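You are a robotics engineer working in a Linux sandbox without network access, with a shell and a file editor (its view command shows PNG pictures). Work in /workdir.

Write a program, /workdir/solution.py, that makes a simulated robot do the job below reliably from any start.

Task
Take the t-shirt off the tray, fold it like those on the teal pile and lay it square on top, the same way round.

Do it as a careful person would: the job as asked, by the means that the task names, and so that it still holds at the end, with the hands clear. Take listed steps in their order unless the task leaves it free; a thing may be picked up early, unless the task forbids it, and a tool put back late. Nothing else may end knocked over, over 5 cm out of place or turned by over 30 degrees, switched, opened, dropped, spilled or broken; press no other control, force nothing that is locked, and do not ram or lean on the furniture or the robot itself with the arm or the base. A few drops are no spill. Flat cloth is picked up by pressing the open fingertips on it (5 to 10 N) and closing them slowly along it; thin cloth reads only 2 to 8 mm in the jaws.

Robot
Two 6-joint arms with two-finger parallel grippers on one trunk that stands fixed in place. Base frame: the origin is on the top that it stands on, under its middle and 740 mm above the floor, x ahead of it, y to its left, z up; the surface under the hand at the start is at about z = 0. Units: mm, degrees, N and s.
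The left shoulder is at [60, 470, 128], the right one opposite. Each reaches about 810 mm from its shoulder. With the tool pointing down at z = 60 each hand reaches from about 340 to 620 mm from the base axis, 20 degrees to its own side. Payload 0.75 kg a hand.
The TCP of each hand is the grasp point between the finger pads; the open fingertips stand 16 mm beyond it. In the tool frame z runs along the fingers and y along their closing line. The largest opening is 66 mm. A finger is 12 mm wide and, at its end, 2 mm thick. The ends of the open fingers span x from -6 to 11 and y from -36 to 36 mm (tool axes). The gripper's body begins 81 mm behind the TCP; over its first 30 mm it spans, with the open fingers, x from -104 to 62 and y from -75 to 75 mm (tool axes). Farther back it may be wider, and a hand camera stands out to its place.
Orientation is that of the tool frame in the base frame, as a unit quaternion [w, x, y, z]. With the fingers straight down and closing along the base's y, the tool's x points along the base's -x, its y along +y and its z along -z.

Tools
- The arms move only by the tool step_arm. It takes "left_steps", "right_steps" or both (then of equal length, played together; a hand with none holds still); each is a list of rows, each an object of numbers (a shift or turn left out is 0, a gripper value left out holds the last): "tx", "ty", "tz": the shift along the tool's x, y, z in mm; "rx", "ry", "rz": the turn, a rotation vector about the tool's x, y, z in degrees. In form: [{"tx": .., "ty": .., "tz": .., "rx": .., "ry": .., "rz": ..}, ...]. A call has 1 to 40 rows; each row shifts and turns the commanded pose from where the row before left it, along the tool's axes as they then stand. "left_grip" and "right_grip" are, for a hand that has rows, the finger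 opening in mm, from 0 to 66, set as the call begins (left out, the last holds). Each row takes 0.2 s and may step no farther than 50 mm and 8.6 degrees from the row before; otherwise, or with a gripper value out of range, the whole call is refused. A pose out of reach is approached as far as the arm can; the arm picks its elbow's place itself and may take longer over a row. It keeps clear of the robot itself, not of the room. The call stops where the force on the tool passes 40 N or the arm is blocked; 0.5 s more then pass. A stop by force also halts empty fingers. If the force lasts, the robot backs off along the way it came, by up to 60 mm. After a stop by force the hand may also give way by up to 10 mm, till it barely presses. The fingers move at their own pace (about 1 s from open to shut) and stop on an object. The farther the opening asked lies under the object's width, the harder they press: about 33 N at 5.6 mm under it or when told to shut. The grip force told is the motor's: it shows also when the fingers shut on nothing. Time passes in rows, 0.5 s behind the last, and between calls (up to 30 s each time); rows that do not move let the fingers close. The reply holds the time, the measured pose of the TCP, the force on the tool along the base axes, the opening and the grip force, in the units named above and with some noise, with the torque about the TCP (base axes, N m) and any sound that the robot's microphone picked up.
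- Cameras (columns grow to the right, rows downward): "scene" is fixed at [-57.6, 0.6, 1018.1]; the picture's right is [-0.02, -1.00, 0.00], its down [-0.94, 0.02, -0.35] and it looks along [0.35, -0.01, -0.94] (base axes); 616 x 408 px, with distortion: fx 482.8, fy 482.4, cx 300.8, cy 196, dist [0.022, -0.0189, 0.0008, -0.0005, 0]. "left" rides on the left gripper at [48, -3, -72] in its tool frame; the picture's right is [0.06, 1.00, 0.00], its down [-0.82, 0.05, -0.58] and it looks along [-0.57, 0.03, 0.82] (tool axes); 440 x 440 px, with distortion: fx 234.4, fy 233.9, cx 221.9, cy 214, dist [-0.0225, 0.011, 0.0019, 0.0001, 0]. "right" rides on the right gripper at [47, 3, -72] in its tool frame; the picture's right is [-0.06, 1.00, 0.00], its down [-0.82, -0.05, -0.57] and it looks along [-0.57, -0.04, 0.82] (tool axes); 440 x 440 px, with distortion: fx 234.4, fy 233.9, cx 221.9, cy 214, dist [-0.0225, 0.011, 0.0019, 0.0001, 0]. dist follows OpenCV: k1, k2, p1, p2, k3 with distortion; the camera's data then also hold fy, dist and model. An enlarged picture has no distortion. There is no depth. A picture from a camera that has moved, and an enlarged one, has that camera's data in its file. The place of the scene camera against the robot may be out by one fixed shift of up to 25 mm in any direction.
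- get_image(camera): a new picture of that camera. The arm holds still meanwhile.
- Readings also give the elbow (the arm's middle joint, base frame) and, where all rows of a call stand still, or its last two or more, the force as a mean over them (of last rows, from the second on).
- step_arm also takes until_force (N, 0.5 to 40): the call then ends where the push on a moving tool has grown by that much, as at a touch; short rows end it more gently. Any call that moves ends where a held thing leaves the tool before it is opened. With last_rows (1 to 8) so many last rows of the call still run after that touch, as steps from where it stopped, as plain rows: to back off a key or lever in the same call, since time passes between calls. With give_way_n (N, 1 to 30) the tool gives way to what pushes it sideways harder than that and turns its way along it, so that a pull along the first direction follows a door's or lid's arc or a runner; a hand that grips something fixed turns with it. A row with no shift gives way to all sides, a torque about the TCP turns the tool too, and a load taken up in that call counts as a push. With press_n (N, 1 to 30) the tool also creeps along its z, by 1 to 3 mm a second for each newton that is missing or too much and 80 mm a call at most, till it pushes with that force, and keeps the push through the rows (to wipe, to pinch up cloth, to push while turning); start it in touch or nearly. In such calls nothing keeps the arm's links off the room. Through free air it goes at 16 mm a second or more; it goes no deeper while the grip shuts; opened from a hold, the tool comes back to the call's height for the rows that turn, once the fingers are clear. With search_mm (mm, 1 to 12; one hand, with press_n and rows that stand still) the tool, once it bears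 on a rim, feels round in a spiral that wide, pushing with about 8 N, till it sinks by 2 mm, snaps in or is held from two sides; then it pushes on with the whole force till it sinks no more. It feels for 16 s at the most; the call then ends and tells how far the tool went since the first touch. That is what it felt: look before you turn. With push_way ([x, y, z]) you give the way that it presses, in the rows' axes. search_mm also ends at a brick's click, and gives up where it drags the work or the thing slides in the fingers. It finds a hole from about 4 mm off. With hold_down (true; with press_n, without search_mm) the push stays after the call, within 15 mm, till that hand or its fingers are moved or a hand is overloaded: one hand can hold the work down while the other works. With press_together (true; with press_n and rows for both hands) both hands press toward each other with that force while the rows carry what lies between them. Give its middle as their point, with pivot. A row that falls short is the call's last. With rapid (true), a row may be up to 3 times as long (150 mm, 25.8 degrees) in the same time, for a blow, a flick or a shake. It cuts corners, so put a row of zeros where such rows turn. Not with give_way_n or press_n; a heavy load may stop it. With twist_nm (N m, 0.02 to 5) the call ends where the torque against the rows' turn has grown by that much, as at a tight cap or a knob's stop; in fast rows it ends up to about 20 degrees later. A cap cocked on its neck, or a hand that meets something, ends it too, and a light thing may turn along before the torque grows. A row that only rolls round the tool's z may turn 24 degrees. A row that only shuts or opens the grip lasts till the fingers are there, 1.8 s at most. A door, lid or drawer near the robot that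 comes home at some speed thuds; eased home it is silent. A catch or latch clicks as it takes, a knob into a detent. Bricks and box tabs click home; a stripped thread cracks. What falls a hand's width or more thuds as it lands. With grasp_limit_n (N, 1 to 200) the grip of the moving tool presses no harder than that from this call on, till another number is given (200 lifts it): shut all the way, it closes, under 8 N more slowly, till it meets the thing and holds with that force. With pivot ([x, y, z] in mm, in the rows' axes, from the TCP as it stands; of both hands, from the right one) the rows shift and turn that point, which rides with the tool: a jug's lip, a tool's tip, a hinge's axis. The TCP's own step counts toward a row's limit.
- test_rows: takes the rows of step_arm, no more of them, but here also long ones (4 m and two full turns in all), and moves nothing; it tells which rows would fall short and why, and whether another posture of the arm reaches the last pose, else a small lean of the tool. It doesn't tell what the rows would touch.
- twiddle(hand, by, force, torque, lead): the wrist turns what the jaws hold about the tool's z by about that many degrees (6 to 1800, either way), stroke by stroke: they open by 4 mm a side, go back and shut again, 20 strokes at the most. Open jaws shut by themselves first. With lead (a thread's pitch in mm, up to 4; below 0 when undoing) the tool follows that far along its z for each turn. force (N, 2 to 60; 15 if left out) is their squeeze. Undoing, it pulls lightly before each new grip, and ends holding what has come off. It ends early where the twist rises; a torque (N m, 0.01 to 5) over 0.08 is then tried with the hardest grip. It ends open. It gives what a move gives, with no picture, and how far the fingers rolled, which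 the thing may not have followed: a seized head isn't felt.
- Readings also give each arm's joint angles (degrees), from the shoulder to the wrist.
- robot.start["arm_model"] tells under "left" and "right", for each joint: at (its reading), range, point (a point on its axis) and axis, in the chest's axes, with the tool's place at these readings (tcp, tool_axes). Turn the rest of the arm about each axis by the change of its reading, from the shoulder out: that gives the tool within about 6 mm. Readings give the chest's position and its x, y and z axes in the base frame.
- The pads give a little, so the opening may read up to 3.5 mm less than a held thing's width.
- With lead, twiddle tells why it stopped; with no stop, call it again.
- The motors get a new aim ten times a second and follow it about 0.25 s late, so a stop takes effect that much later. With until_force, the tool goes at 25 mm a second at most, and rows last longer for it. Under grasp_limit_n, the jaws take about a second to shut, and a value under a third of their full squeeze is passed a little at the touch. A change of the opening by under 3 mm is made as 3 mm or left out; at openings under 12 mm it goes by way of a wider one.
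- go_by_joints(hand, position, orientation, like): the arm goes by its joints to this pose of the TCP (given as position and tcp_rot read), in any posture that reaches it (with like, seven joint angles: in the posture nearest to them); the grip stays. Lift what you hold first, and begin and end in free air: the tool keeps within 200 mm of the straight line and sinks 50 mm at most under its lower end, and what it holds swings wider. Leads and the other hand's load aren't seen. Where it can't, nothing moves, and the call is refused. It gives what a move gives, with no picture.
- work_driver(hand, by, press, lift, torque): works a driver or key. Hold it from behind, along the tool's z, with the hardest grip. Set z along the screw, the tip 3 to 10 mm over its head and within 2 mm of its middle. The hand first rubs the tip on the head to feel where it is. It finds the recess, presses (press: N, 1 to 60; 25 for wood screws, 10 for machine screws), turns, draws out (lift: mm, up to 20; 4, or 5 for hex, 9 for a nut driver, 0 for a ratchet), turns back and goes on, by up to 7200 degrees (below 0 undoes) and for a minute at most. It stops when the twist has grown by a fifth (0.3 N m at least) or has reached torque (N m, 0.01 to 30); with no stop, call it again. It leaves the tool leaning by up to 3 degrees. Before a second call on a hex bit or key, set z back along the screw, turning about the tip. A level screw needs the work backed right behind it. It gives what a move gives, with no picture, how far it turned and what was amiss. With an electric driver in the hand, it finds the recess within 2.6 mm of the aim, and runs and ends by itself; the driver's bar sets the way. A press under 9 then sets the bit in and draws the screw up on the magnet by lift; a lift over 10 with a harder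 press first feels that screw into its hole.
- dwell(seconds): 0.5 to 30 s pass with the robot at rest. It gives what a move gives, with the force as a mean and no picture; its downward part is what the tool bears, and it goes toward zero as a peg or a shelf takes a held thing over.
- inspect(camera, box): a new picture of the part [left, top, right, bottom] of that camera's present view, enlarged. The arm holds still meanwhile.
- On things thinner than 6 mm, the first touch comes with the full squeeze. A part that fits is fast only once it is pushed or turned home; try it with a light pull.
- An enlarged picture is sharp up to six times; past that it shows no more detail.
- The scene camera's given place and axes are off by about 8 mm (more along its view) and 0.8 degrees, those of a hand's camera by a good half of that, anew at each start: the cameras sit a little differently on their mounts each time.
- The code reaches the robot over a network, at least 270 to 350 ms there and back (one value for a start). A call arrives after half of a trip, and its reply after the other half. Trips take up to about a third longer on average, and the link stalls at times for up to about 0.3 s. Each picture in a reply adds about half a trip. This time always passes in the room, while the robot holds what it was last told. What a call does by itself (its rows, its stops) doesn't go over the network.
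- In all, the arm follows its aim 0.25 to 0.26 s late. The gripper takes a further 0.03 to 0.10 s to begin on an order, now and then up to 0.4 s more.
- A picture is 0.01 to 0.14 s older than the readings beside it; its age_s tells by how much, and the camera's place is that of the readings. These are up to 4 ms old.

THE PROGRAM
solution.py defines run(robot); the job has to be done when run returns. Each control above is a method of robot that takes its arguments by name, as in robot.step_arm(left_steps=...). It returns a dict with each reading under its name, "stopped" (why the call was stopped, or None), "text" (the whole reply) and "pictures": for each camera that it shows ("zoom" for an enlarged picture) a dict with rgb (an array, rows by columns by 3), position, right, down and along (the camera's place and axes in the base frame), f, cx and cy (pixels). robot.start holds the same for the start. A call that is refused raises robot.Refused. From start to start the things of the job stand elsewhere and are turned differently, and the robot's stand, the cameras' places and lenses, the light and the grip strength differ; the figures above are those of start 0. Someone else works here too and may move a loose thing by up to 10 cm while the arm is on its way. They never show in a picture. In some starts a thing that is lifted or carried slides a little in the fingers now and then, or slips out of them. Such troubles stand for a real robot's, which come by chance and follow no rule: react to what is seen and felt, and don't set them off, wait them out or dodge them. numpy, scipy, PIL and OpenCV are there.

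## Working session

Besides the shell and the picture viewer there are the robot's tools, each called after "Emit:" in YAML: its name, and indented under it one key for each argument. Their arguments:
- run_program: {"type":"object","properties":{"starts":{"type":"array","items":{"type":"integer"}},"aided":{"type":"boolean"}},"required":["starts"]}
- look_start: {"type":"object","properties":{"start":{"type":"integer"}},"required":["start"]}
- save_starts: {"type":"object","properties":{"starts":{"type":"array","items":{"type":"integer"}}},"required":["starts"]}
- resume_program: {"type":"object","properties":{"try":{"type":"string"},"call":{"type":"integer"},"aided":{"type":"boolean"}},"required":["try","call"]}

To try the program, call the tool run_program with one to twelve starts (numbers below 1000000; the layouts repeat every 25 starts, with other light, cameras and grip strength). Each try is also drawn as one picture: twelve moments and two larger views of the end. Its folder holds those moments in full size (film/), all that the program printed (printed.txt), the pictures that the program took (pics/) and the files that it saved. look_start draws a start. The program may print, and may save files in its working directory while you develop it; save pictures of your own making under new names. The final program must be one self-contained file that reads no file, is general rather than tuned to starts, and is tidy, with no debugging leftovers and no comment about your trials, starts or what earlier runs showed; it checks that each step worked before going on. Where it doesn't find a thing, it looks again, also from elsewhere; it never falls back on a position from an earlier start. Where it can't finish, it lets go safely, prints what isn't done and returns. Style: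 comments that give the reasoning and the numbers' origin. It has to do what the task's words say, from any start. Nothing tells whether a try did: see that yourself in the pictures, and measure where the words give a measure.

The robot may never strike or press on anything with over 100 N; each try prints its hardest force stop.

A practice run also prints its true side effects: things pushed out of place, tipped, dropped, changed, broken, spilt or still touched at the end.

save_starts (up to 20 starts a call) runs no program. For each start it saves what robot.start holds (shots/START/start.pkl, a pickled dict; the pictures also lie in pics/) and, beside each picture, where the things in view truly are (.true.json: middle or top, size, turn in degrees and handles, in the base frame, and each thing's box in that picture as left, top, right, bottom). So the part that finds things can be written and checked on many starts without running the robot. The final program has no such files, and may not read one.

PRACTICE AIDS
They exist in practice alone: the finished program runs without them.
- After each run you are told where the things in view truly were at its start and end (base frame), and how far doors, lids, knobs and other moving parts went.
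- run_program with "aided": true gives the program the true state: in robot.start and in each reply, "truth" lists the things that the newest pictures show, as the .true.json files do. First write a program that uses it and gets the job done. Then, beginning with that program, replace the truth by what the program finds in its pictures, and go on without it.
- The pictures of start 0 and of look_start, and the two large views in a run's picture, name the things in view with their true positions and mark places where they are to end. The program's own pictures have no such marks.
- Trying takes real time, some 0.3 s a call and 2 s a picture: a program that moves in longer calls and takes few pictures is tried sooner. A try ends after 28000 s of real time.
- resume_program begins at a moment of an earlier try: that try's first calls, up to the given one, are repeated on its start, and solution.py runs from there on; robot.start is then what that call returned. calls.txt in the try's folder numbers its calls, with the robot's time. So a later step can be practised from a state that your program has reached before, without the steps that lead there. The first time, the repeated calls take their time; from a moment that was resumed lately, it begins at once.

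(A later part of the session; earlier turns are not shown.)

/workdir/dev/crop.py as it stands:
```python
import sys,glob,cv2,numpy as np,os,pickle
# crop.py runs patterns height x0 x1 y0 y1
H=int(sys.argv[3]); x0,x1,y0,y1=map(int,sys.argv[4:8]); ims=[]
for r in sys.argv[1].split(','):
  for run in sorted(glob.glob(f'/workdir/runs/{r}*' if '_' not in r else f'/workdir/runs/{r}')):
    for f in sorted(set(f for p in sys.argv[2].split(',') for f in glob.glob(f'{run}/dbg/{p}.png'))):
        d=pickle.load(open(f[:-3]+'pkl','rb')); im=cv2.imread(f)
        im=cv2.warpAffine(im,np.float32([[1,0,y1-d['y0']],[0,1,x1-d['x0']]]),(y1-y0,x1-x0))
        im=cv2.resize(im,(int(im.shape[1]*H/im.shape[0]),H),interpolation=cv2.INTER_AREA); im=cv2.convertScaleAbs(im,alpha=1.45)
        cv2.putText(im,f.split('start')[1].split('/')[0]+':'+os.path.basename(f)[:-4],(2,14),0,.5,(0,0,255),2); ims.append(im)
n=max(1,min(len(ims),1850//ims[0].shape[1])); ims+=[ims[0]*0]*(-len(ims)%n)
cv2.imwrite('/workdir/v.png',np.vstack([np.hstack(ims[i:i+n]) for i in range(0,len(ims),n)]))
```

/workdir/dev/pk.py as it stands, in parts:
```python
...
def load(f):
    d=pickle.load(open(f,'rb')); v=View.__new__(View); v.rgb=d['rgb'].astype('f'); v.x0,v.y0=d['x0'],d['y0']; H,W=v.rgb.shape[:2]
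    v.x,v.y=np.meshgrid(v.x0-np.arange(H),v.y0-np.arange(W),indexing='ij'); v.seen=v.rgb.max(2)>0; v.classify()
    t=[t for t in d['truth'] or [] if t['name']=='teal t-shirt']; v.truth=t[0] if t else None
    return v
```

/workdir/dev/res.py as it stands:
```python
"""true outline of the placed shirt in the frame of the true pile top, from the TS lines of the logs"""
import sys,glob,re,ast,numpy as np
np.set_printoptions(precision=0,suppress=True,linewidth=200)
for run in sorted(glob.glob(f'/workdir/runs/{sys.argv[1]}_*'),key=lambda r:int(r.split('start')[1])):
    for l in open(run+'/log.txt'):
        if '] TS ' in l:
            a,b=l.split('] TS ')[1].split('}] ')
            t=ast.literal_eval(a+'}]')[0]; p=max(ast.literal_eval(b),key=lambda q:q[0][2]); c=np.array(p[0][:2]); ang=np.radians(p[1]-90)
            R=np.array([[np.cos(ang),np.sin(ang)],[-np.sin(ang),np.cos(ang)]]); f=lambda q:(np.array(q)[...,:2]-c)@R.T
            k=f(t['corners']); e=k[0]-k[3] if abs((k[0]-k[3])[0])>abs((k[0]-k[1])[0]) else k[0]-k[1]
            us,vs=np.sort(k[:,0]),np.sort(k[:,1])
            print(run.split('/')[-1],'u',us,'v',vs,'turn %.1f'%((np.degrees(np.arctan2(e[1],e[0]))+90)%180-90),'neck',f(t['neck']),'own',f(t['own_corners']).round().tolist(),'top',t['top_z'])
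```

```bash
cd /workdir; python3 dev/crop.py 035_start137,035_start139,035_start141,035_start145,035_start146 '*side,*packet,*held,*placed' 230 150 600 -260 330; ls runs/035_start137/dbg/*.png | tail -22 | xargs -n1 basename | tr '\n' ' '; ls runs/035_start137; python3 dev/res.py 035
```

```text
090_hold.png 092_hold.png 096_side.png 101_hold.png 105_side.png 110_hold.png 112_hold.png 116_side.png 121_hold.png 123_hold.png 127_side.png 128_side.png 137_packet.png 145_footprint.png 152_footprint.png 153_packet.png 160_held.png 164_held.png 168_footprint.png 168_placed.png 183_footprint.png 189_tray.png calls.txt
dbg
film
film.png
log.txt
pics
printed.txt
solution.py
035_start137 u [-124. -104.  110.  135.] v [-120.  -94.   84.  112.] turn 6.2 neck [-124.   -9.] own [[-68.0, -110.0], [-70.0, 39.0], [-54.0, 43.0], [-57.0, -99.0]] top 73.0
035_start139 u [-131. -107.  112.  125.] v [-128.  -92.   87.  104.] turn 8.8 neck [-128.    0.] own [[-57.0, -135.0], [-58.0, 19.0], [-62.0, 30.0], [-74.0, 5.0]] top 74.0
035_start140 u [-114. -109.  117.  122.] v [-101.  -99.   83.  101.] turn -0.3 neck [-123.  -12.] own [[-73.0, -100.0], [-52.0, 42.0], [-61.0, -2.0], [-50.0, -53.0]] top 79.0
035_start141 u [-135. -115.  118.  122.] v [-117. -104.   70.  107.] turn 3.1 neck [-129.    3.] own [[-62.0, -137.0], [-80.0, 54.0], [-59.0, 15.0], [-73.0, -63.0]] top 71.0
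035_start142 u [-132. -111.  119.  124.] v [-124.  -83.   88.   98.] turn 9.8 neck [-129.   -4.] own [[-80.0, -109.0], [-64.0, 119.0], [-30.0, 0.0], [-84.0, -1.0]] top 78.0
035_start143 u [-116. -105.  113.  132.] v [-112.  -93.   85.   92.] turn 4.6 neck [-122.  -14.] own [[-78.0, -85.0], [-89.0, 45.0], [-64.0, -18.0], [-68.0, -40.0]] top 74.0
035_start144 u [-141. -108.  116.  137.] v [-124.  -94.   75.  103.] turn 6.9 neck [-130.  -18.] own [[-42.0, -131.0], [-51.0, 69.0], [-61.0, 30.0], [-63.0, -60.0]] top 85.0
035_start145 u [-128. -126.  108.  121.] v [-110. -103.   97.  100.] turn 1.7 neck [-130.  -13.] own [[-63.0, -142.0], [-81.0, 68.0], [-72.0, 38.0], [-64.0, -37.0]] top 78.0
035_start146 u [-133. -119.  104.  114.] v [-119. -109.   89.   93.] turn 2.5 neck [-131.   -3.] own [[-79.0, -111.0], [-58.0, 22.0], [-72.0, 15.0], [-61.0, 2.0]] top 76.0
```

```bash
cd /workdir; sed -n '/^\[16[0-9] /,$p' runs/035_start147/log.txt | cut -c1-230 | head -110
```

```text
[160 423s 2805r]    l [88.2 15.2  7.5] F[ 1.  10.1  7.5] g35.7/0 r [  88.  -132.8    7.1] F[ 1.4 -4.4  4.5] g36.0/0
[161 425s 2816r]    l [88.4 14.7  7.5] F[0.5 8.1 6.7] g35.7/0 r [  88.2 -131.5    6.5] F[ 1.  -6.7  7.2] g36.0/0
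[162 428s 2836r]    l [87.9 11.5  7.2] F[-0.9  7.8  9. ] g2.8/32 r [  88.  -130.4    6.1] F[ 1.5 -5.3  6.5] g2.1/31
[163 434s 2873r]    l [471.8  15.5  30.4] F[-7.6  5.8  2.8] g2.8/32 r [ 479.3 -136.    36.1] F[-0.9  0.1  1.7] g2.1/32
[164 436s 2885r]    l [471.3  14.6  30. ] F[ 4.4 -3.1  0.2] g29.7/0 r [ 479.7 -136.2   35.2] F[-1.   0.   2.8] g30.1/0
[165 439s 2897r]    l [514.   15.5  77.2] F[-9.5  6.8 -2.6] g29.7/0 r [ 518.4 -134.2   70.5] F[-3.2 -0.4 -4.5] g30.1/0
[166 443s 2899r]    l [301.2 535.7 227.9] F[ 1.1  0.6 -5. ] g29.7/0 r [ 298.7 -537.   227.8] F[ 0.6 -0.1 -5.9] g30.1/0
[167 443s 2900r] packet [420.4 -58.9] -0.3 [255.6 189.4] fill 0.92 fold [260. 261. 256.] edges [[-77.0, 106.0], [-84.0, 101.0], [-87.0, 100.0]]
[169 446s 2902r]    l [171.2 396.  319.2] F[ 2.   0.4 -4.7] g65.8/0
[170 446s 2905r] aligned [-1.6 -1.  -0. ] 0.56 126900
[171 450s 2906r]    l [215.5 396.9 321.9] F[ 4.1 -1.5  6.3] g65.8/0
[172 450s 2909r] aligned [-1.6 -1.  -0.4] 0.53 144310
[173 454s 2910r]    l [286.9 399.7 324.1] F[-1.6 -0.2  2.9] g65.8/0
[174 454s 2913r] aligned [-0.9 -1.5 -1.3] 0.61 134083
[175 458s 2914r]    l [298.3 537.5 238.5] F[-3.1 -0.4 -1.5] g65.8/0
[175 458s 2915r] footprint [318.2 583.3] -1.3 [237.7 212.7]
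[176 463s 2917r]    l [319.  735.2  15.3] F[0.7 1.8 3.4] g65.8/0
[177 466s 2919r]    l [319.3 735.6   8.3] F[0.8 0.7 3.9] g65.8/0
[178 467s 2920r]    l [319.1 735.4   6.1] F[-1.7  0.6  9.8] g66.1/0
[179 474s 2930r]    l [315.9 306.4   5.3] F[ 4.6 -9.   2.1] g66.1/1 stops so far: 1, the hardest at 40 N stopped in row 30 (left hand): the force on the tool passed its limit at 40 N (the readings are from after the stop); the com
[179 474s 2930r] TROUBLE fetch_pile stopped in row 30 (left hand): the force on the tool passed its limit at 40 N (the readings are from after the stop); the commanded pose is now the measured one
[180 476s 2931r]    l [308.5 308.    4.6] F[-2.4 -5.5  9.7] g41.3/4 r [ 297.8 -539.   233.4] F[-1.   1.8 -1.9] g40.2/0 stops so far: 1, the hardest at 40 N
[181 480s 2934r]    l [297.7 541.9 239.1] F[-4.8 -1.9 -4.8] g39.5/0 r [ 297.9 -539.1  233.7] F[-0.2  0.8 -1.3] g40.2/0 stops so far: 1, the hardest at 40 N
[183 483s 2936r]    l [169.8 403.4 321.5] F[ 1.7 -0.3 -4.3] g65.5/0 stops so far: 1, the hardest at 40 N
[184 483s 2939r] aligned [-1.5 -1.  -1. ] 0.35 128973
[185 487s 2941r]    l [213.9 402.2 325.4] F[ 3.3 -1.4  6.2] g65.5/0 stops so far: 1, the hardest at 40 N
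[186 487s 2943r] aligned [-1.2 -1.2 -0.8] 0.48 146896
[187 491s 2946r]    l [284.5 406.1 329.2] F[-1.6 -0.4  3.2] g65.5/0 stops so far: 1, the hardest at 40 N
[188 491s 2948r] aligned [-0.8 -1.5 -0.9] 0.61 131762
[189 495s 2950r]    l [298.3 542.7 242.3] F[-2.8 -1.3 -1.9] g65.5/0 stops so far: 1, the hardest at 40 N
[189 495s 2950r] footprint [317.5 190.5] 0.0 [237. 215.]
[190 500s 2953r]    l [318.3 348.7  22.6] F[1.  0.3 4.4] g65.5/0 stops so far: 1, the hardest at 40 N
[191 503s 2955r]    l [318.5 348.4  15.8] F[ 0.5 -0.5  4.7] g65.5/0 stops so far: 1, the hardest at 40 N
[192 505s 2956r]    l [318.4 348.7  12.6] F[0.  0.2 4.6] g65.5/0 stops so far: 1, the hardest at 40 N
[193 506s 2958r]    l [314.6 290.8   5.5] F[-8.8 11.1  8.9] g66.1/1 stops so far: 1, the hardest at 40 N
[194 508s 2960r]    l [319.3 318.4 156.6] F[ 1.8 -1.  -4.6] g65.5/0 stops so far: 1, the hardest at 40 N
[195 512s 2964r]    l [299.4 532.7 236.1] F[-5.1 -1.7 -6. ] g65.5/0 stops so far: 1, the hardest at 40 N
[196 512s 2965r] footprint [321.1 176.6] 1.1 [230.6 208.2]
[198 518s 2973r]    l [309.1   8.7  19.8] F[ 1.1 -1.4  3.3] g43.8/0 r [ 309.8 -132.3   16.4] F[0.9 1.8 5. ] g44.1/0 stops so far: 1, the hardest at 40 N
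[199 520s 2994r]    l [310.1   7.4  13.2] F[-3.2  5.3  6.4] g43.4/0 r [ 310.3 -132.2   13.6] F[-0.4 -2.3  6.6] g44.1/0 stops so far: 1, the hardest at 40 N
[200 522s 3010r]    l [310.3   6.9  13.1] F[-3.7  6.7  6.8] g43.4/0 r [ 310.4 -132.2   13. ] F[-1.  -1.4  6.8] g44.1/0 stops so far: 1, the hardest at 40 N
[201 526s 3036r]    l [310.6   5.4  13.2] F[-4.1  6.3  7.1] g5.9/32 r [ 311.3 -131.7   11.5] F[-1.3 -2.8  7.5] g5.9/22 stops so far: 1, the hardest at 40 N
[202 529s 3059r]    l [384.5   3.2 309. ] F[ 5.4 -6.   2.7] g5.9/32 r [ 380.3 -136.7  331.2] F[-8.9 -5.6 -8.8] g5.6/21 stops so far: 1, the hardest at 40 N
[203 533s 3085r]    l [174.2 240.5 297.6] F[ 4.1 -4.5  4.6] g5.9/32 r [180.7 102.6 277.5] F[ 4.9 16.4  7.5] g5.6/20 stops so far: 1, the hardest at 40 N
[204 540s 3128r]    l [412.3 249.2  69.4] F[-8.2  0.5  1. ] g5.9/32 r [415.5 105.9  81.8] F[-12.7 -12.1  -2.9] g5.6/22 stops so far: 1, the hardest at 40 N
[205 540s 3133r] TROUBLE fold_and_stack the print does not show
[206 544s 3164r]    l [202.8  20.3  49.8] F[  3.2 -10.7  -3. ] g5.9/32 r [ 202.2 -131.3   59.5] F[ 4.9  9.  -1.1] g5.6/22 stops so far: 1, the hardest at 40 N
[207 546s 3179r]    l [201.2  19.8  50.2] F[ 0.  -1.6  1.3] g39.9/0 r [ 200.2 -132.6   59. ] F[ 4.7  6.6 -2.2] g39.5/0 stops so far: 1, the hardest at 40 N
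[208 550s 3186r]    l [300.9 533.9 234.2] F[-5.1 -1.8 -5.3] g39.9/0 r [ 298.1 -537.2  236.9] F[-5.   1.8 -5.5] g39.5/0 stops so far: 1, the hardest at 40 N
[209 556s 3197r]    l [325.8  18.6  22.7] F[ 0.4  1.7 13.4] g66.1/1 stops so far: 1, the hardest at 40 N
[210 558s 3218r]    l [324.7  20.4  24.5] F[-4.4  8.6  4.2] g65.8/0 stops so far: 1, the hardest at 40 N
[211 565s 3281r]    l [316.5 463.7  20.5] F[ 6.2 -4.9  7.1] g65.8/0 stops so far: 1, the hardest at 40 N
[212 567s 3293r]    l [311.5 434.  159.3] F[ 1.3  0.1 -4.9] g65.8/0 stops so far: 1, the hardest at 40 N
[213 571s 3296r]    l [296.7 542.2 237.7] F[-4.8 -2.1 -4.8] g65.8/0 stops so far: 1, the hardest at 40 N
[215 574s 3299r]    l [169.  401.5 320.2] F[ 1.6 -0.2 -4.3] g65.8/0 stops so far: 1, the hardest at 40 N
[216 574s 3301r] aligned [-1.5 -0.8  0.2] 0.36 128691
[217 577s 3302r]    l [212.2 401.2 323.1] F[ 4.2 -1.5  5.3] g65.8/0 stops so far: 1, the hardest at 40 N
[218 577s 3304r] aligned [-1.8 -0.5 -0. ] 0.4 145405
[219 581s 3306r]    l [285.1 401.9 326.1] F[-3.2 -0.1 -0.3] g65.8/0 stops so far: 1, the hardest at 40 N
[220 581s 3308r] aligned [-1.2 -1.4 -1.3] 0.47 133781
[221 585s 3312r]    l [297.9 541.9 242.1] F[-0.3 -0.3  1.5] g65.8/0 stops so far: 1, the hardest at 40 N
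[221 585s 3312r] footprint [315.7 491.4] -36.4 [240.4 430. ]
[221 585s 3312r] TROUBLE return_pile the pile is not back in its place
[222 587s 3315r]    l [297.6 544.1 240.2] F[-0.8  0.4 -0.2] g39.9/0 r [ 299.3 -539.4  239.1] F[-0.3 -0.4  0.5] g39.5/0 stops so far: 1, the hardest at 40 N
[223 588s 3316r]    l [297.5 544.1 240. ] F[-0.4 -1.2  0.3] g39.9/0 r [ 299.3 -539.4  239.1] F[-0.5  0.9  0. ] g39.5/0 stops so far: 1, the hardest at 40 N
[225 591s 3319r]    l [171.  405.  318.1] F[ 2.7  0.1 -3.9] g65.8/0 stops so far: 1, the hardest at 40 N
[226 591s 3321r] aligned [-1.6 -1.  -0.3] 0.39 127104
[227 595s 3324r]    l [214.9 404.5 323. ] F[ 3.  -1.6  6.2] g65.8/0 stops so far: 1, the hardest at 40 N
[228 595s 3326r] aligned [-1.7 -0.6  0.1] 0.41 145256
[229 599s 3328r]    l [284.9 404.2 325.9] F[-2.3  0.8  0.4] g65.8/0 stops so far: 1, the hardest at 40 N
[230 599s 3330r] aligned [-1.1 -1.4 -1.4] 0.46 132872
[231 603s 3333r]    l [298.2 541.7 242.3] F[ 0.1 -0.3  1. ] g65.8/0 stops so far: 1, the hardest at 40 N
[231 603s 3333r] footprint [312.5 483.5] -35.1 [239.1 443.3]
[232 608s 3341r]    l [225.9 359.4  18.8] F[ 0.5 -0.1  7.8] g65.8/0 stops so far: 1, the hardest at 40 N
[233 610s 3367r]    l [225.9 359.6  17.7] F[-0.9 -1.   5.7] g65.8/0 stops so far: 1, the hardest at 40 N
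[234 613s 3395r]    l [311.  473.1  15.1] F[-6.5 -1.8  5.1] g65.8/0 stops so far: 1, the hardest at 40 N
[235 615s 3408r]    l [318.  430.5 159.3] F[ 1.7  0.4 -4.2] g65.8/0 stops so far: 1, the hardest at 40 N
[236 619s 3412r]    l [300.7 541.4 237.6] F[-5.1 -1.8 -4.3] g65.8/0 stops so far: 1, the hardest at 40 N
[238 622s 3415r]    l [172.9 399.2 317.4] F[ 1.1 -0.5 -4.6] g65.8/0 stops so far: 1, the hardest at 40 N
[239 622s 3417r] aligned [-1.5 -1.1 -0.4] 0.56 127291
[240 625s 3419r]    l [217.4 400.  321.9] F[ 3.6 -1.7  6. ] g65.8/0 stops so far: 1, the hardest at 40 N
[241 625s 3421r] aligned [-1.4 -0.9 -0.4] 0.47 144576
[242 629s 3423r]    l [288.4 403.4 326.1] F[-1.7 -0.3  1.3] g65.8/0 stops so far: 1, the hardest at 40 N
[243 629s 3425r] aligned [-0.8 -1.6 -1.5] 0.45 131185
[244 633s 3428r]    l [303.1 538.2 240.8] F[-0.9  0.1  0.5] g65.8/0 stops so far: 1, the hardest at 40 N
[244 633s 3428r] footprint [364.1 562.8] -38.7 [234.5 374. ]
[244 633s 3428r] TROUBLE return_pile the pile is not back in its place
[245 635s 3430r]    l [302.4 539.7 239.7] F[-2.7 -1.5 -2. ] g39.9/0 r [ 299.7 -539.8  238.4] F[ 0.1 -0.5  0.3] g39.5/0 stops so far: 1, the hardest at 40 N
[246 636s 3431r]    l [302.4 539.8 239.7] F[-1.8 -0.8 -1.2] g39.9/0 r [ 299.7 -539.8  238.4] F[-0.1  0.9  0.5] g39.5/0 stops so far: 1, the hardest at 40 N
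[248 639s 3434r]    l [174.9 399.8 321.1] F[ 1.   0.6 -4.8] g65.8/0 stops so far: 1, the hardest at 40 N
[249 639s 3437r] aligned [-1.5 -1.1 -0.3] 0.58 129390
[250 643s 3439r]    l [218.9 399.7 323.4] F[ 4.5 -2.1  5.5] g65.8/0 stops so far: 1, the hardest at 40 N
[251 643s 3441r] aligned [-1.4 -0.9 -0.4] 0.48 146083
[252 646s 3443r]    l [290.2 399.3 326.1] F[-1.6 -1.8  2.8] g65.8/0 stops so far: 1, the hardest at 40 N
[253 646s 3446r] aligned [-0.9 -1.5 -1.4] 0.42 130235
[254 651s 3449r]    l [306.  537.9 240.2] F[-1.  -1.5  0.2] g65.8/0 stops so far: 1, the hardest at 40 N
[254 651s 3449r] footprint [363.9 562.7] -38.6 [233.4 373.5]
[255 656s 3458r]    l [275.8 442.1  19. ] F[0.5 1.3 6.5] g66.1/0 stops so far: 1, the hardest at 40 N
[256 659s 3474r]    l [276.  442.1  17.8] F[0.4 0.6 8. ] g66.1/0 stops so far: 1, the hardest at 40 N
[257 660s 3484r]    l [316.8 470.4  17. ] F[-7.8 -2.5  8.2] g65.5/0 stops so far: 1, the hardest at 40 N
[258 662s 3493r]    l [318.3 432.8 159.8] F[ 1.7  0.7 -4.4] g65.8/0 stops so far: 1, the hardest at 40 N
[259 666s 3496r]    l [301.3 541.2 235.8] F[-5.8 -2.1 -5.1] g65.8/0 stops so far: 1, the hardest at 40 N
[261 669s 3498r]    l [173.5 403.1 318.6] F[ 2.3 -0.1 -4.6] g65.8/0 stops so far: 1, the hardest at 40 N
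[262 669s 3500r] aligned [-1.6 -1.1 -0.4] 0.58 126504
[263 673s 3501r]    l [217.9 401.6 322.6] F[ 3.2 -0.7  6.1] g65.8/0 stops so far: 1, the hardest at 40 N
[264 673s 3503r] aligned [-1.4 -1.  -0.7] 0.54 145393
[265 676s 3504r]    l [289.  402.7 325.2] F[-4.9  1.1 -1.4] g65.8/0 stops so far: 1, the hardest at 40 N
[266 676s 3507r] aligned [-0.8 -1.6 -1.7] 0.44 130952
[267 680s 3508r]    l [302.2 541.7 240.7] F[-2.  -1.2 -0.5] g65.8/0 stops so far: 1, the hardest at 40 N
[267 680s 3508r] footprint [375.  573.3] -29.9 [256.2 378.9]
```

View /workdir/v.png

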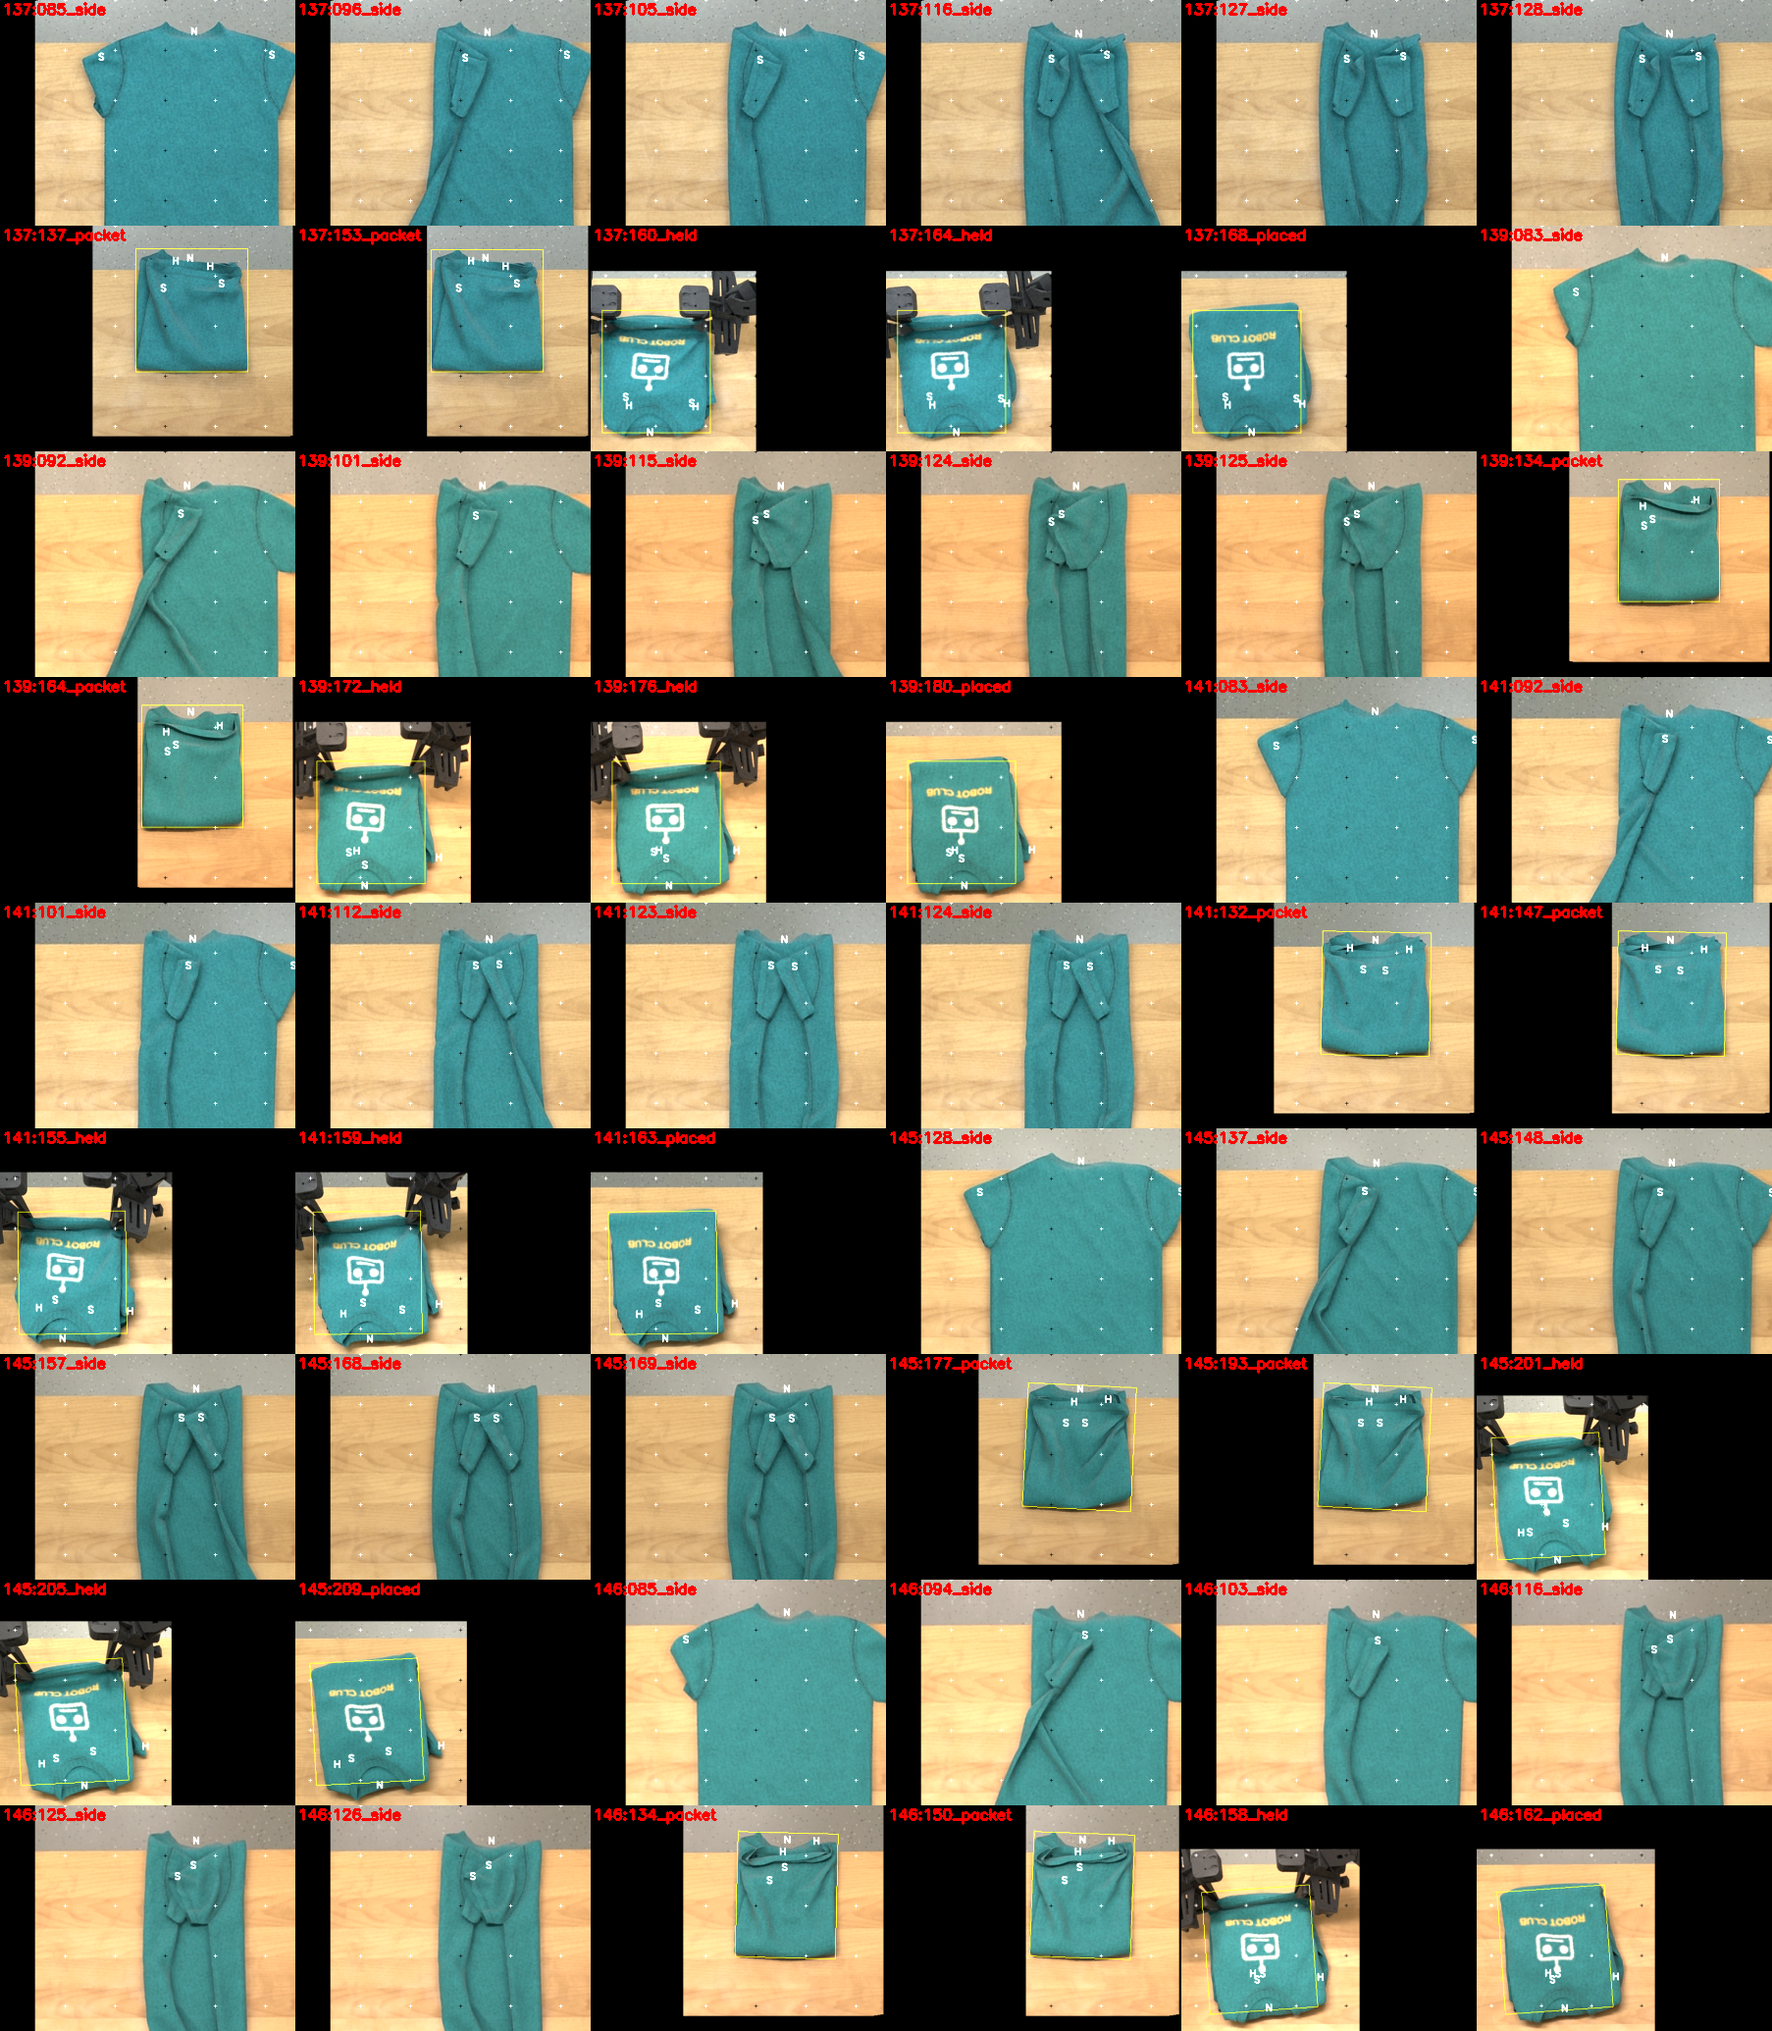

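```bash
cd /workdir; cat > dev/hc.py <<'E'
import sys,glob,pickle,numpy as np
np.set_printoptions(precision=0,suppress=True,linewidth=200)
for run in sorted(glob.glob(f'/workdir/runs/{sys.argv[1]}*')):
    fs=sorted(f for k in ('side','hold','packet','held','placed') for f in glob.glob(f'{run}/dbg/*_{k}.pkl'))
    if not any('packet' in f for f in fs): continue
    print(run.split('/')[-1])
    for f in fs[-int(sys.argv[2]):]:
        d=pickle.load(open(f,'rb')); t=[t for t in d['truth'] or [] if t['name']=='teal t-shirt']
        if not t: continue
        t=t[0]; c=np.array(t['own_corners']); n=np.array(t['neck'])
        print('  ',f.split('/')[-1][:-4].ljust(11),'neck',n,'hem',c[0]-[0,n[1],0],c[1]-[0,n[1],0],'sl',c[2]-[0,n[1],0],c[3]-[0,n[1],0])
E
python3 dev/hc.py 035 9 | head -100
```

```text
035_start137
   121_hold    neck [533. -54. -23.] hem [ 95. -49.  16.] [102.  35.  25.] sl [483.  54.  13.] [488. -59.  17.]
   123_hold    neck [533. -54. -23.] hem [ 95. -37.  16.] [102.  37.  25.] sl [483.  54.  13.] [488. -59.  17.]
   127_side    neck [533. -54. -23.] hem [ 94. -32.  23.] [102.  38.  25.] sl [483.  54.  13.] [488. -59.  17.]
   128_side    neck [533. -54. -23.] hem [ 94. -32.  23.] [102.  38.  25.] sl [483.  54.  13.] [488. -59.  17.]
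   137_packet  neck [536. -49. -14.] hem [519. -40.   6.] [530.  29.  -3.] sl [476.  53.  10.] [485. -63.  10.]
   153_packet  neck [536. -49. -14.] hem [519. -40.   6.] [530.  29.  -3.] sl [476.  53.  10.] [485. -63.  10.]
   160_held    neck [188. 212.  41.] hem [239. -91.  48.] [241.  42.  47.] sl [258.  48.  59.] [246. -84.  54.]
   164_held    neck [188. 190.  40.] hem [ 245. -101.   44.] [242.  48.  50.] sl [259.  53.  58.] [255. -90.  51.]
   168_placed  neck [188. 190.  40.] hem [ 244. -101.   44.] [242.  48.  50.] sl [258.  52.  58.] [255. -90.  51.]
035_start139
   115_side    neck [531. -49. -22.] hem [ 117. -149.    2.] [87.  9. 17.] sl [475.  28.  13.] [463.  50.  25.]
   120_hold    neck [531. -49. -23.] hem [102. -59.  27.] [87.  9. 17.] sl [475.  29.  13.] [460.  49.  24.]
   124_side    neck [531. -49. -23.] hem [ 94. -47.  18.] [87.  9. 17.] sl [475.  29.  13.] [460.  49.  24.]
   125_side    neck [531. -49. -23.] hem [ 94. -47.  18.] [87.  9. 17.] sl [475.  29.  13.] [460.  49.  24.]
   134_packet  neck [531. -50. -15.] hem [503. -58.  21.] [491.  49.  12.] sl [465.  29.  11.] [452.  46.  16.]
   164_packet  neck [531. -50. -15.] hem [503. -58.  21.] [491.  49.  12.] sl [465.  29.  11.] [452.  46.  16.]
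   172_held    neck [184. 192.  27.] hem [ 240. -148.   34.] [253.  16.  52.] sl [250.  31.  52.] [225.  -1.  46.]
   176_held    neck [184. 174.  24.] hem [ 254. -135.    2.] [254.  20.  44.] sl [251.  30.  48.] [238.   5.  43.]
   180_placed  neck [184. 174.  23.] hem [ 255. -135.    2.] [254.  19.  44.] sl [250.  30.  49.] [238.   5.  43.]
035_start140
   121_hold    neck [530. -72. -13.] hem [ 82. -37.  19.] [84. 40. 15.] sl [467.   3.  12.] [463. -16.  33.]
   123_hold    neck [530. -72. -13.] hem [ 82. -18.  17.] [83. 40. 15.] sl [467.   3.  12.] [463. -16.  33.]
   127_side    neck [530. -72. -13.] hem [ 82. -23.   9.] [81. 43. 17.] sl [467.   3.  12.] [463. -16.  33.]
   128_side    neck [530. -72. -13.] hem [ 82. -23.   9.] [81. 43. 17.] sl [467.   3.  12.] [463. -16.  33.]
   137_packet  neck [527. -72.  -2.] hem [508. -23.  11.] [505.  28.  10.] sl [458.   2.   9.] [456. -17.  22.]
   153_packet  neck [527. -72.  -2.] hem [508. -23.  11.] [505.  28.  10.] sl [458.   2.   9.] [456. -17.  22.]
   161_held    neck [191. 164.  39.] hem [242. -78.  48.] [260.  49.  58.] sl [253.  13.  57.] [265. -37.  52.]
   165_held    neck [193. 154.  39.] hem [248. -85.  44.] [262.  59.  58.] sl [254.  14.  55.] [268. -37.  49.]
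   169_placed  neck [193. 155.  40.] hem [247. -86.  44.] [261.  57.  57.] sl [254.  13.  55.] [268. -38.  49.]
035_start141
   117_hold    neck [527. -56. -16.] hem [ 92. -56.  17.] [84. 43. 20.] sl [475.  26.  11.] [473. -21.  22.]
   119_hold    neck [527. -56. -16.] hem [ 93. -34.  16.] [84. 43. 20.] sl [475.  26.  11.] [473. -21.  22.]
   123_side    neck [527. -56. -16.] hem [ 92. -41.  10.] [84. 43. 20.] sl [475.  26.  11.] [473. -21.  22.]
   124_side    neck [527. -56. -16.] hem [ 92. -41.  10.] [84. 43. 20.] sl [475.  26.  11.] [473. -21.  22.]
   132_packet  neck [526. -57.  -9.] hem [507. -67.   7.] [510.  51.  14.] sl [467.  24.  11.] [465. -20.  17.]
   147_packet  neck [526. -57.  -9.] hem [507. -67.   7.] [510.  51.  14.] sl [467.  24.  11.] [465. -20.  17.]
   155_held    neck [181. 206.  36.] hem [ 235. -135.   47.] [242.  47.  48.] sl [258.  14.  52.] [238. -57.  45.]
   159_held    neck [180. 182.  31.] hem [ 249. -138.   17.] [230.  53.  49.] sl [252.  13.  53.] [238. -65.  45.]
   163_placed  neck [181. 182.  31.] hem [ 250. -139.   16.] [229.  52.  49.] sl [251.  13.  53.] [238. -65.  45.]
035_start142
   162_side    neck [530. -10. -18.] hem [ 135. -204.   11.] [100. -24.  15.] sl [441.   1.  10.] [463.  25.  30.]
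   167_hold    neck [530. -10. -18.] hem [102. -93.  25.] [101. -30.  15.] sl [440.   1.   9.] [463.  24.  31.]
   169_hold    neck [530. -10. -18.] hem [101. -82.  25.] [101. -30.  15.] sl [440.   1.   9.] [463.  23.  31.]
   173_side    neck [530. -10. -18.] hem [100. -82.  11.] [101. -30.  15.] sl [440.   1.   9.] [463.  23.  31.]
   174_side    neck [530. -10. -18.] hem [100. -82.  11.] [101. -30.  15.] sl [440.   1.   9.] [463.  23.  31.]
   183_packet  neck [530.  -8. -12.] hem [504. -50.  16.] [483.  92.  18.] sl [434.   1.   8.] [457.  24.  26.]
   199_packet  neck [530.  -8. -12.] hem [504. -50.  16.] [483.  92.  18.] sl [434.   1.   8.] [457.  24.  26.]
   207_held    neck [185. 216.  27.] hem [ 237. -110.   44.] [248. 119.  41.] sl [283.   2.  62.] [227.   0.  47.]
   211_placed  neck [187. 209.  30.] hem [ 240. -103.   43.] [248. 126.  40.] sl [286.   8.  61.] [232.   5.  47.]
035_start143
   115_side    neck [532. -63. -14.] hem [ 115. -163.    2.] [91. 25. 21.] sl [477.  -9.  11.] [488.  -3.  24.]
   120_hold    neck [532. -63. -14.] hem [ 89. -41.  21.] [92.  3. 17.] sl [476.  -9.  11.] [481. -12.  27.]
   124_side    neck [532. -63. -14.] hem [ 90. -25.  18.] [92.  5. 15.] sl [476.  -9.  11.] [481. -12.  27.]
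   125_side    neck [532. -63. -14.] hem [ 90. -25.  18.] [92.  5. 15.] sl [476.  -9.  11.] [481. -12.  27.]
   134_packet  neck [532. -57.  -8.] hem [505. -20.  12.] [526.  12.  16.] sl [472. -13.   8.] [477. -13.  13.]
   150_packet  neck [532. -57.  -8.] hem [505. -20.  12.] [526.  12.  16.] sl [472. -13.   8.] [477. -13.  13.]
   157_held    neck [212. 180.  41.] hem [264. -56.  50.] [237.  55.  48.] sl [269.   1.  60.] [266. -19.  52.]
   161_held    neck [212. 164.  37.] hem [265. -66.  48.] [237.  62.  52.] sl [270.   3.  62.] [268. -20.  54.]
   165_placed  neck [213. 163.  39.] hem [265. -65.  47.] [238.  63.  52.] sl [271.   3.  62.] [269. -19.  55.]
035_start144
   117_hold    neck [531. -24. -26.] hem [109. -79.  18.] [110. -14.  22.] sl [474.  27.  14.] [486. -32.  18.]
   119_hold    neck [531. -24. -26.] hem [111. -50.  16.] [110. -14.  21.] sl [474.  27.  14.] [486. -32.  18.]
   123_side    neck [531. -24. -26.] hem [111. -56.  13.] [112.   7.  22.] sl [474.  27.  14.] [486. -32.  18.]
   124_side    neck [531. -24. -26.] hem [111. -56.  13.] [112.   7.  22.] sl [474.  27.  14.] [486. -32.  18.]
   133_packet  neck [531. -28. -21.] hem [500. -43.  22.] [496.  63.  12.] sl [467.  28.  13.] [480. -31.  13.]
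   149_packet  neck [531. -28. -21.] hem [500. -43.  22.] [496.  63.  12.] sl [467.  28.  13.] [480. -31.  13.]
   156_held    neck [185. 208.  21.] hem [ 263. -133.   36.] [277.  72.  56.] sl [256.  40.  48.] [242. -45.  42.]
   160_held    neck [189. 185.  18.] hem [ 278. -111.    2.] [263.  86.  46.] sl [254.  47.  49.] [252. -42.  43.]
   164_placed  neck [195. 175.  24.] hem [ 293. -105.    2.] [266.  93.  45.] sl [260.  54.  49.] [265. -36.  43.]
035_start145
   162_hold    neck [531. -61. -20.] hem [ 92. -42.  24.] [84. 35. 16.] sl [473.  29.  15.] [472. -10.  19.]
   164_hold    neck [531. -61. -20.] hem [ 92. -33.  24.] [84. 35. 16.] sl [473.  29.  15.] [472. -10.  20.]
   168_side    neck [531. -61. -20.] hem [ 91. -33.  13.] [84. 35. 16.] sl [473.  29.  15.] [472. -10.  19.]
   169_side    neck [531. -61. -20.] hem [ 91. -33.  13.] [84. 35. 16.] sl [473.  29.  15.] [472. -10.  19.]
   177_packet  neck [531. -57.  -9.] hem [510. -56.  17.] [505.  12.   6.] sl [463.  28.  13.] [463. -10.  17.]
   193_packet  neck [531. -57.  -9.] hem [510. -56.  17.] [505.  12.   6.] sl [463.  28.  13.] [463. -10.  17.]
   201_held    neck [190. 169.  22.] hem [256. -95.  42.] [244.  73.  47.] sl [245.  55.  43.] [263. -17.  47.]
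   205_held    neck [190. 162.  21.] hem [ 268. -122.    9.] [233.  85.  46.] sl [244.  56.  43.] [258. -18.  49.]
   209_placed  neck [191. 162.  21.] hem [ 269. -123.    8.] [232.  85.  46.] sl [244.  56.  42.] [258. -18.  48.]
035_start146
   112_hold    neck [530. -60. -21.] hem [ 76. -59.  12.] [106.   9.  14.] sl [482.   4.  12.] [465.  33.  31.]
   116_side    neck [530. -61. -21.] hem [ 76. -58.  12.] [106.  10.  14.] sl [482.   5.  12.] [461.  37.  29.]
   121_hold    neck [530. -61. -21.] hem [ 77. -46.   9.] [106.   1.  13.] sl [481.   5.  11.] [459.  37.  29.]
   125_side    neck [530. -61. -21.] hem [ 77. -53.  17.] [106.   1.  13.] sl [481.   5.  12.] [459.  37.  29.]
   126_side    neck [530. -61. -21.] hem [ 77. -53.  17.] [106.   1.  13.] sl [481.   5.  12.] [459.  37.  29.]
   134_packet  neck [532. -62. -17.] hem [529. -58.  13.] [508.   9.  13.] sl [477.   5.  10.] [451.  35.  16.]
   150_packet  neck [532. -62. -17.] hem [529. -58.  13.] [508.   9.  13.] sl [477.   5.  10.] [451.  35.  16.]
   158_held    neck [196. 155.  23.] hem [ 257. -103.    3.] [264.  32.  47.] sl [252.  23.  49.] [264.  12.  43.]
   162_placed  neck [195. 154.  23.] hem [ 258. -102.    3.] [265.  33.  46.] sl [252.  24.  47.] [264.  13.  43.]
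035_start147
   142_hold    neck [531. -50. -18.] hem [ 75. -65.  22.] [84. 32. 19.] sl [466.  -8.  11.] [455.   8.  30.]
   144_hold    neck [531. -46. -19.] hem [ 76. -63.  21.] [85. 28. 19.] sl [466.  -7.  11.] [455.  13.  25.]
   148_side    neck [531. -46. -19.] hem [ 75. -68.  20.] [85. 28. 19.] sl [466. -12.  14.] [451.  40.  18.]
   153_hold    neck [532. -46. -19.] hem [ 76. -45.  12.] [82. 22. 19.] sl [465. -12.  14.] [449.  39.  18.]
   157_side    neck [532. -46. -18.] hem [ 81. -42.  11.] [82. 22. 19.] sl [465. -13.  14.] [449.  39.  18.]
   158_side    neck [532. -46. -18.] hem [ 81. -42.  11.] [82. 22. 19.] sl [465. -13.  14.] [449.  39.  18.]
   167_packet  neck [532. -48.  -5.] hem [521. -41.  13.] [500.  29.  22.] sl [455. -12.  12.] [437.  38.  16.]
   197_packet  neck [532. -48.  -5.] hem [521. -41.  13.] [500.  29.  22.] sl [455. -12.  12.] [437.  38.  16.]
   205_held    neck [195. 190.  39.] hem [ 251. -104.   50.] [254.  27.  46.] sl [264. -17.  50.] [287.  19.  56.]
```

```bash
cd /workdir; ls runs/035_start141/film runs/035_start147/film; cat runs/035_start141/calls.txt | sed -n 150,165p | cut -c1-150; python3 dev/crop.py 035_start147 '*packet,*held,*footprint' 300 100 620 -260 760
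```

```text
runs/035_start141/film:
00_0s.png
01_25s.png
02_49s.png
03_75s.png
04_100s.png
05_132s.png
06_170s.png
07_215s.png
08_266s.png
09_333s.png
10_420s.png
11_473s.png

runs/035_start147/film:
00_0s.png
01_34s.png
02_54s.png
03_94s.png
04_123s.png
05_183s.png
06_240s.png
07_338s.png
08_425s.png
09_565s.png
10_619s.png
11_680s.png
150 378.4 s step_arm
151 381.7 s step_arm
152 385.3 s step_arm
153 389.6 s step_arm
154 395.8 s step_arm
155 396.1 s inspect
156 401.8 s step_arm
157 403.4 s step_arm
158 409.8 s step_arm
159 410.3 s inspect
160 412.6 s step_arm
161 415.0 s step_arm
162 419.8 s step_arm
163 420.1 s inspect
164 421.7 s step_arm
165 423.0 s step_arm
```

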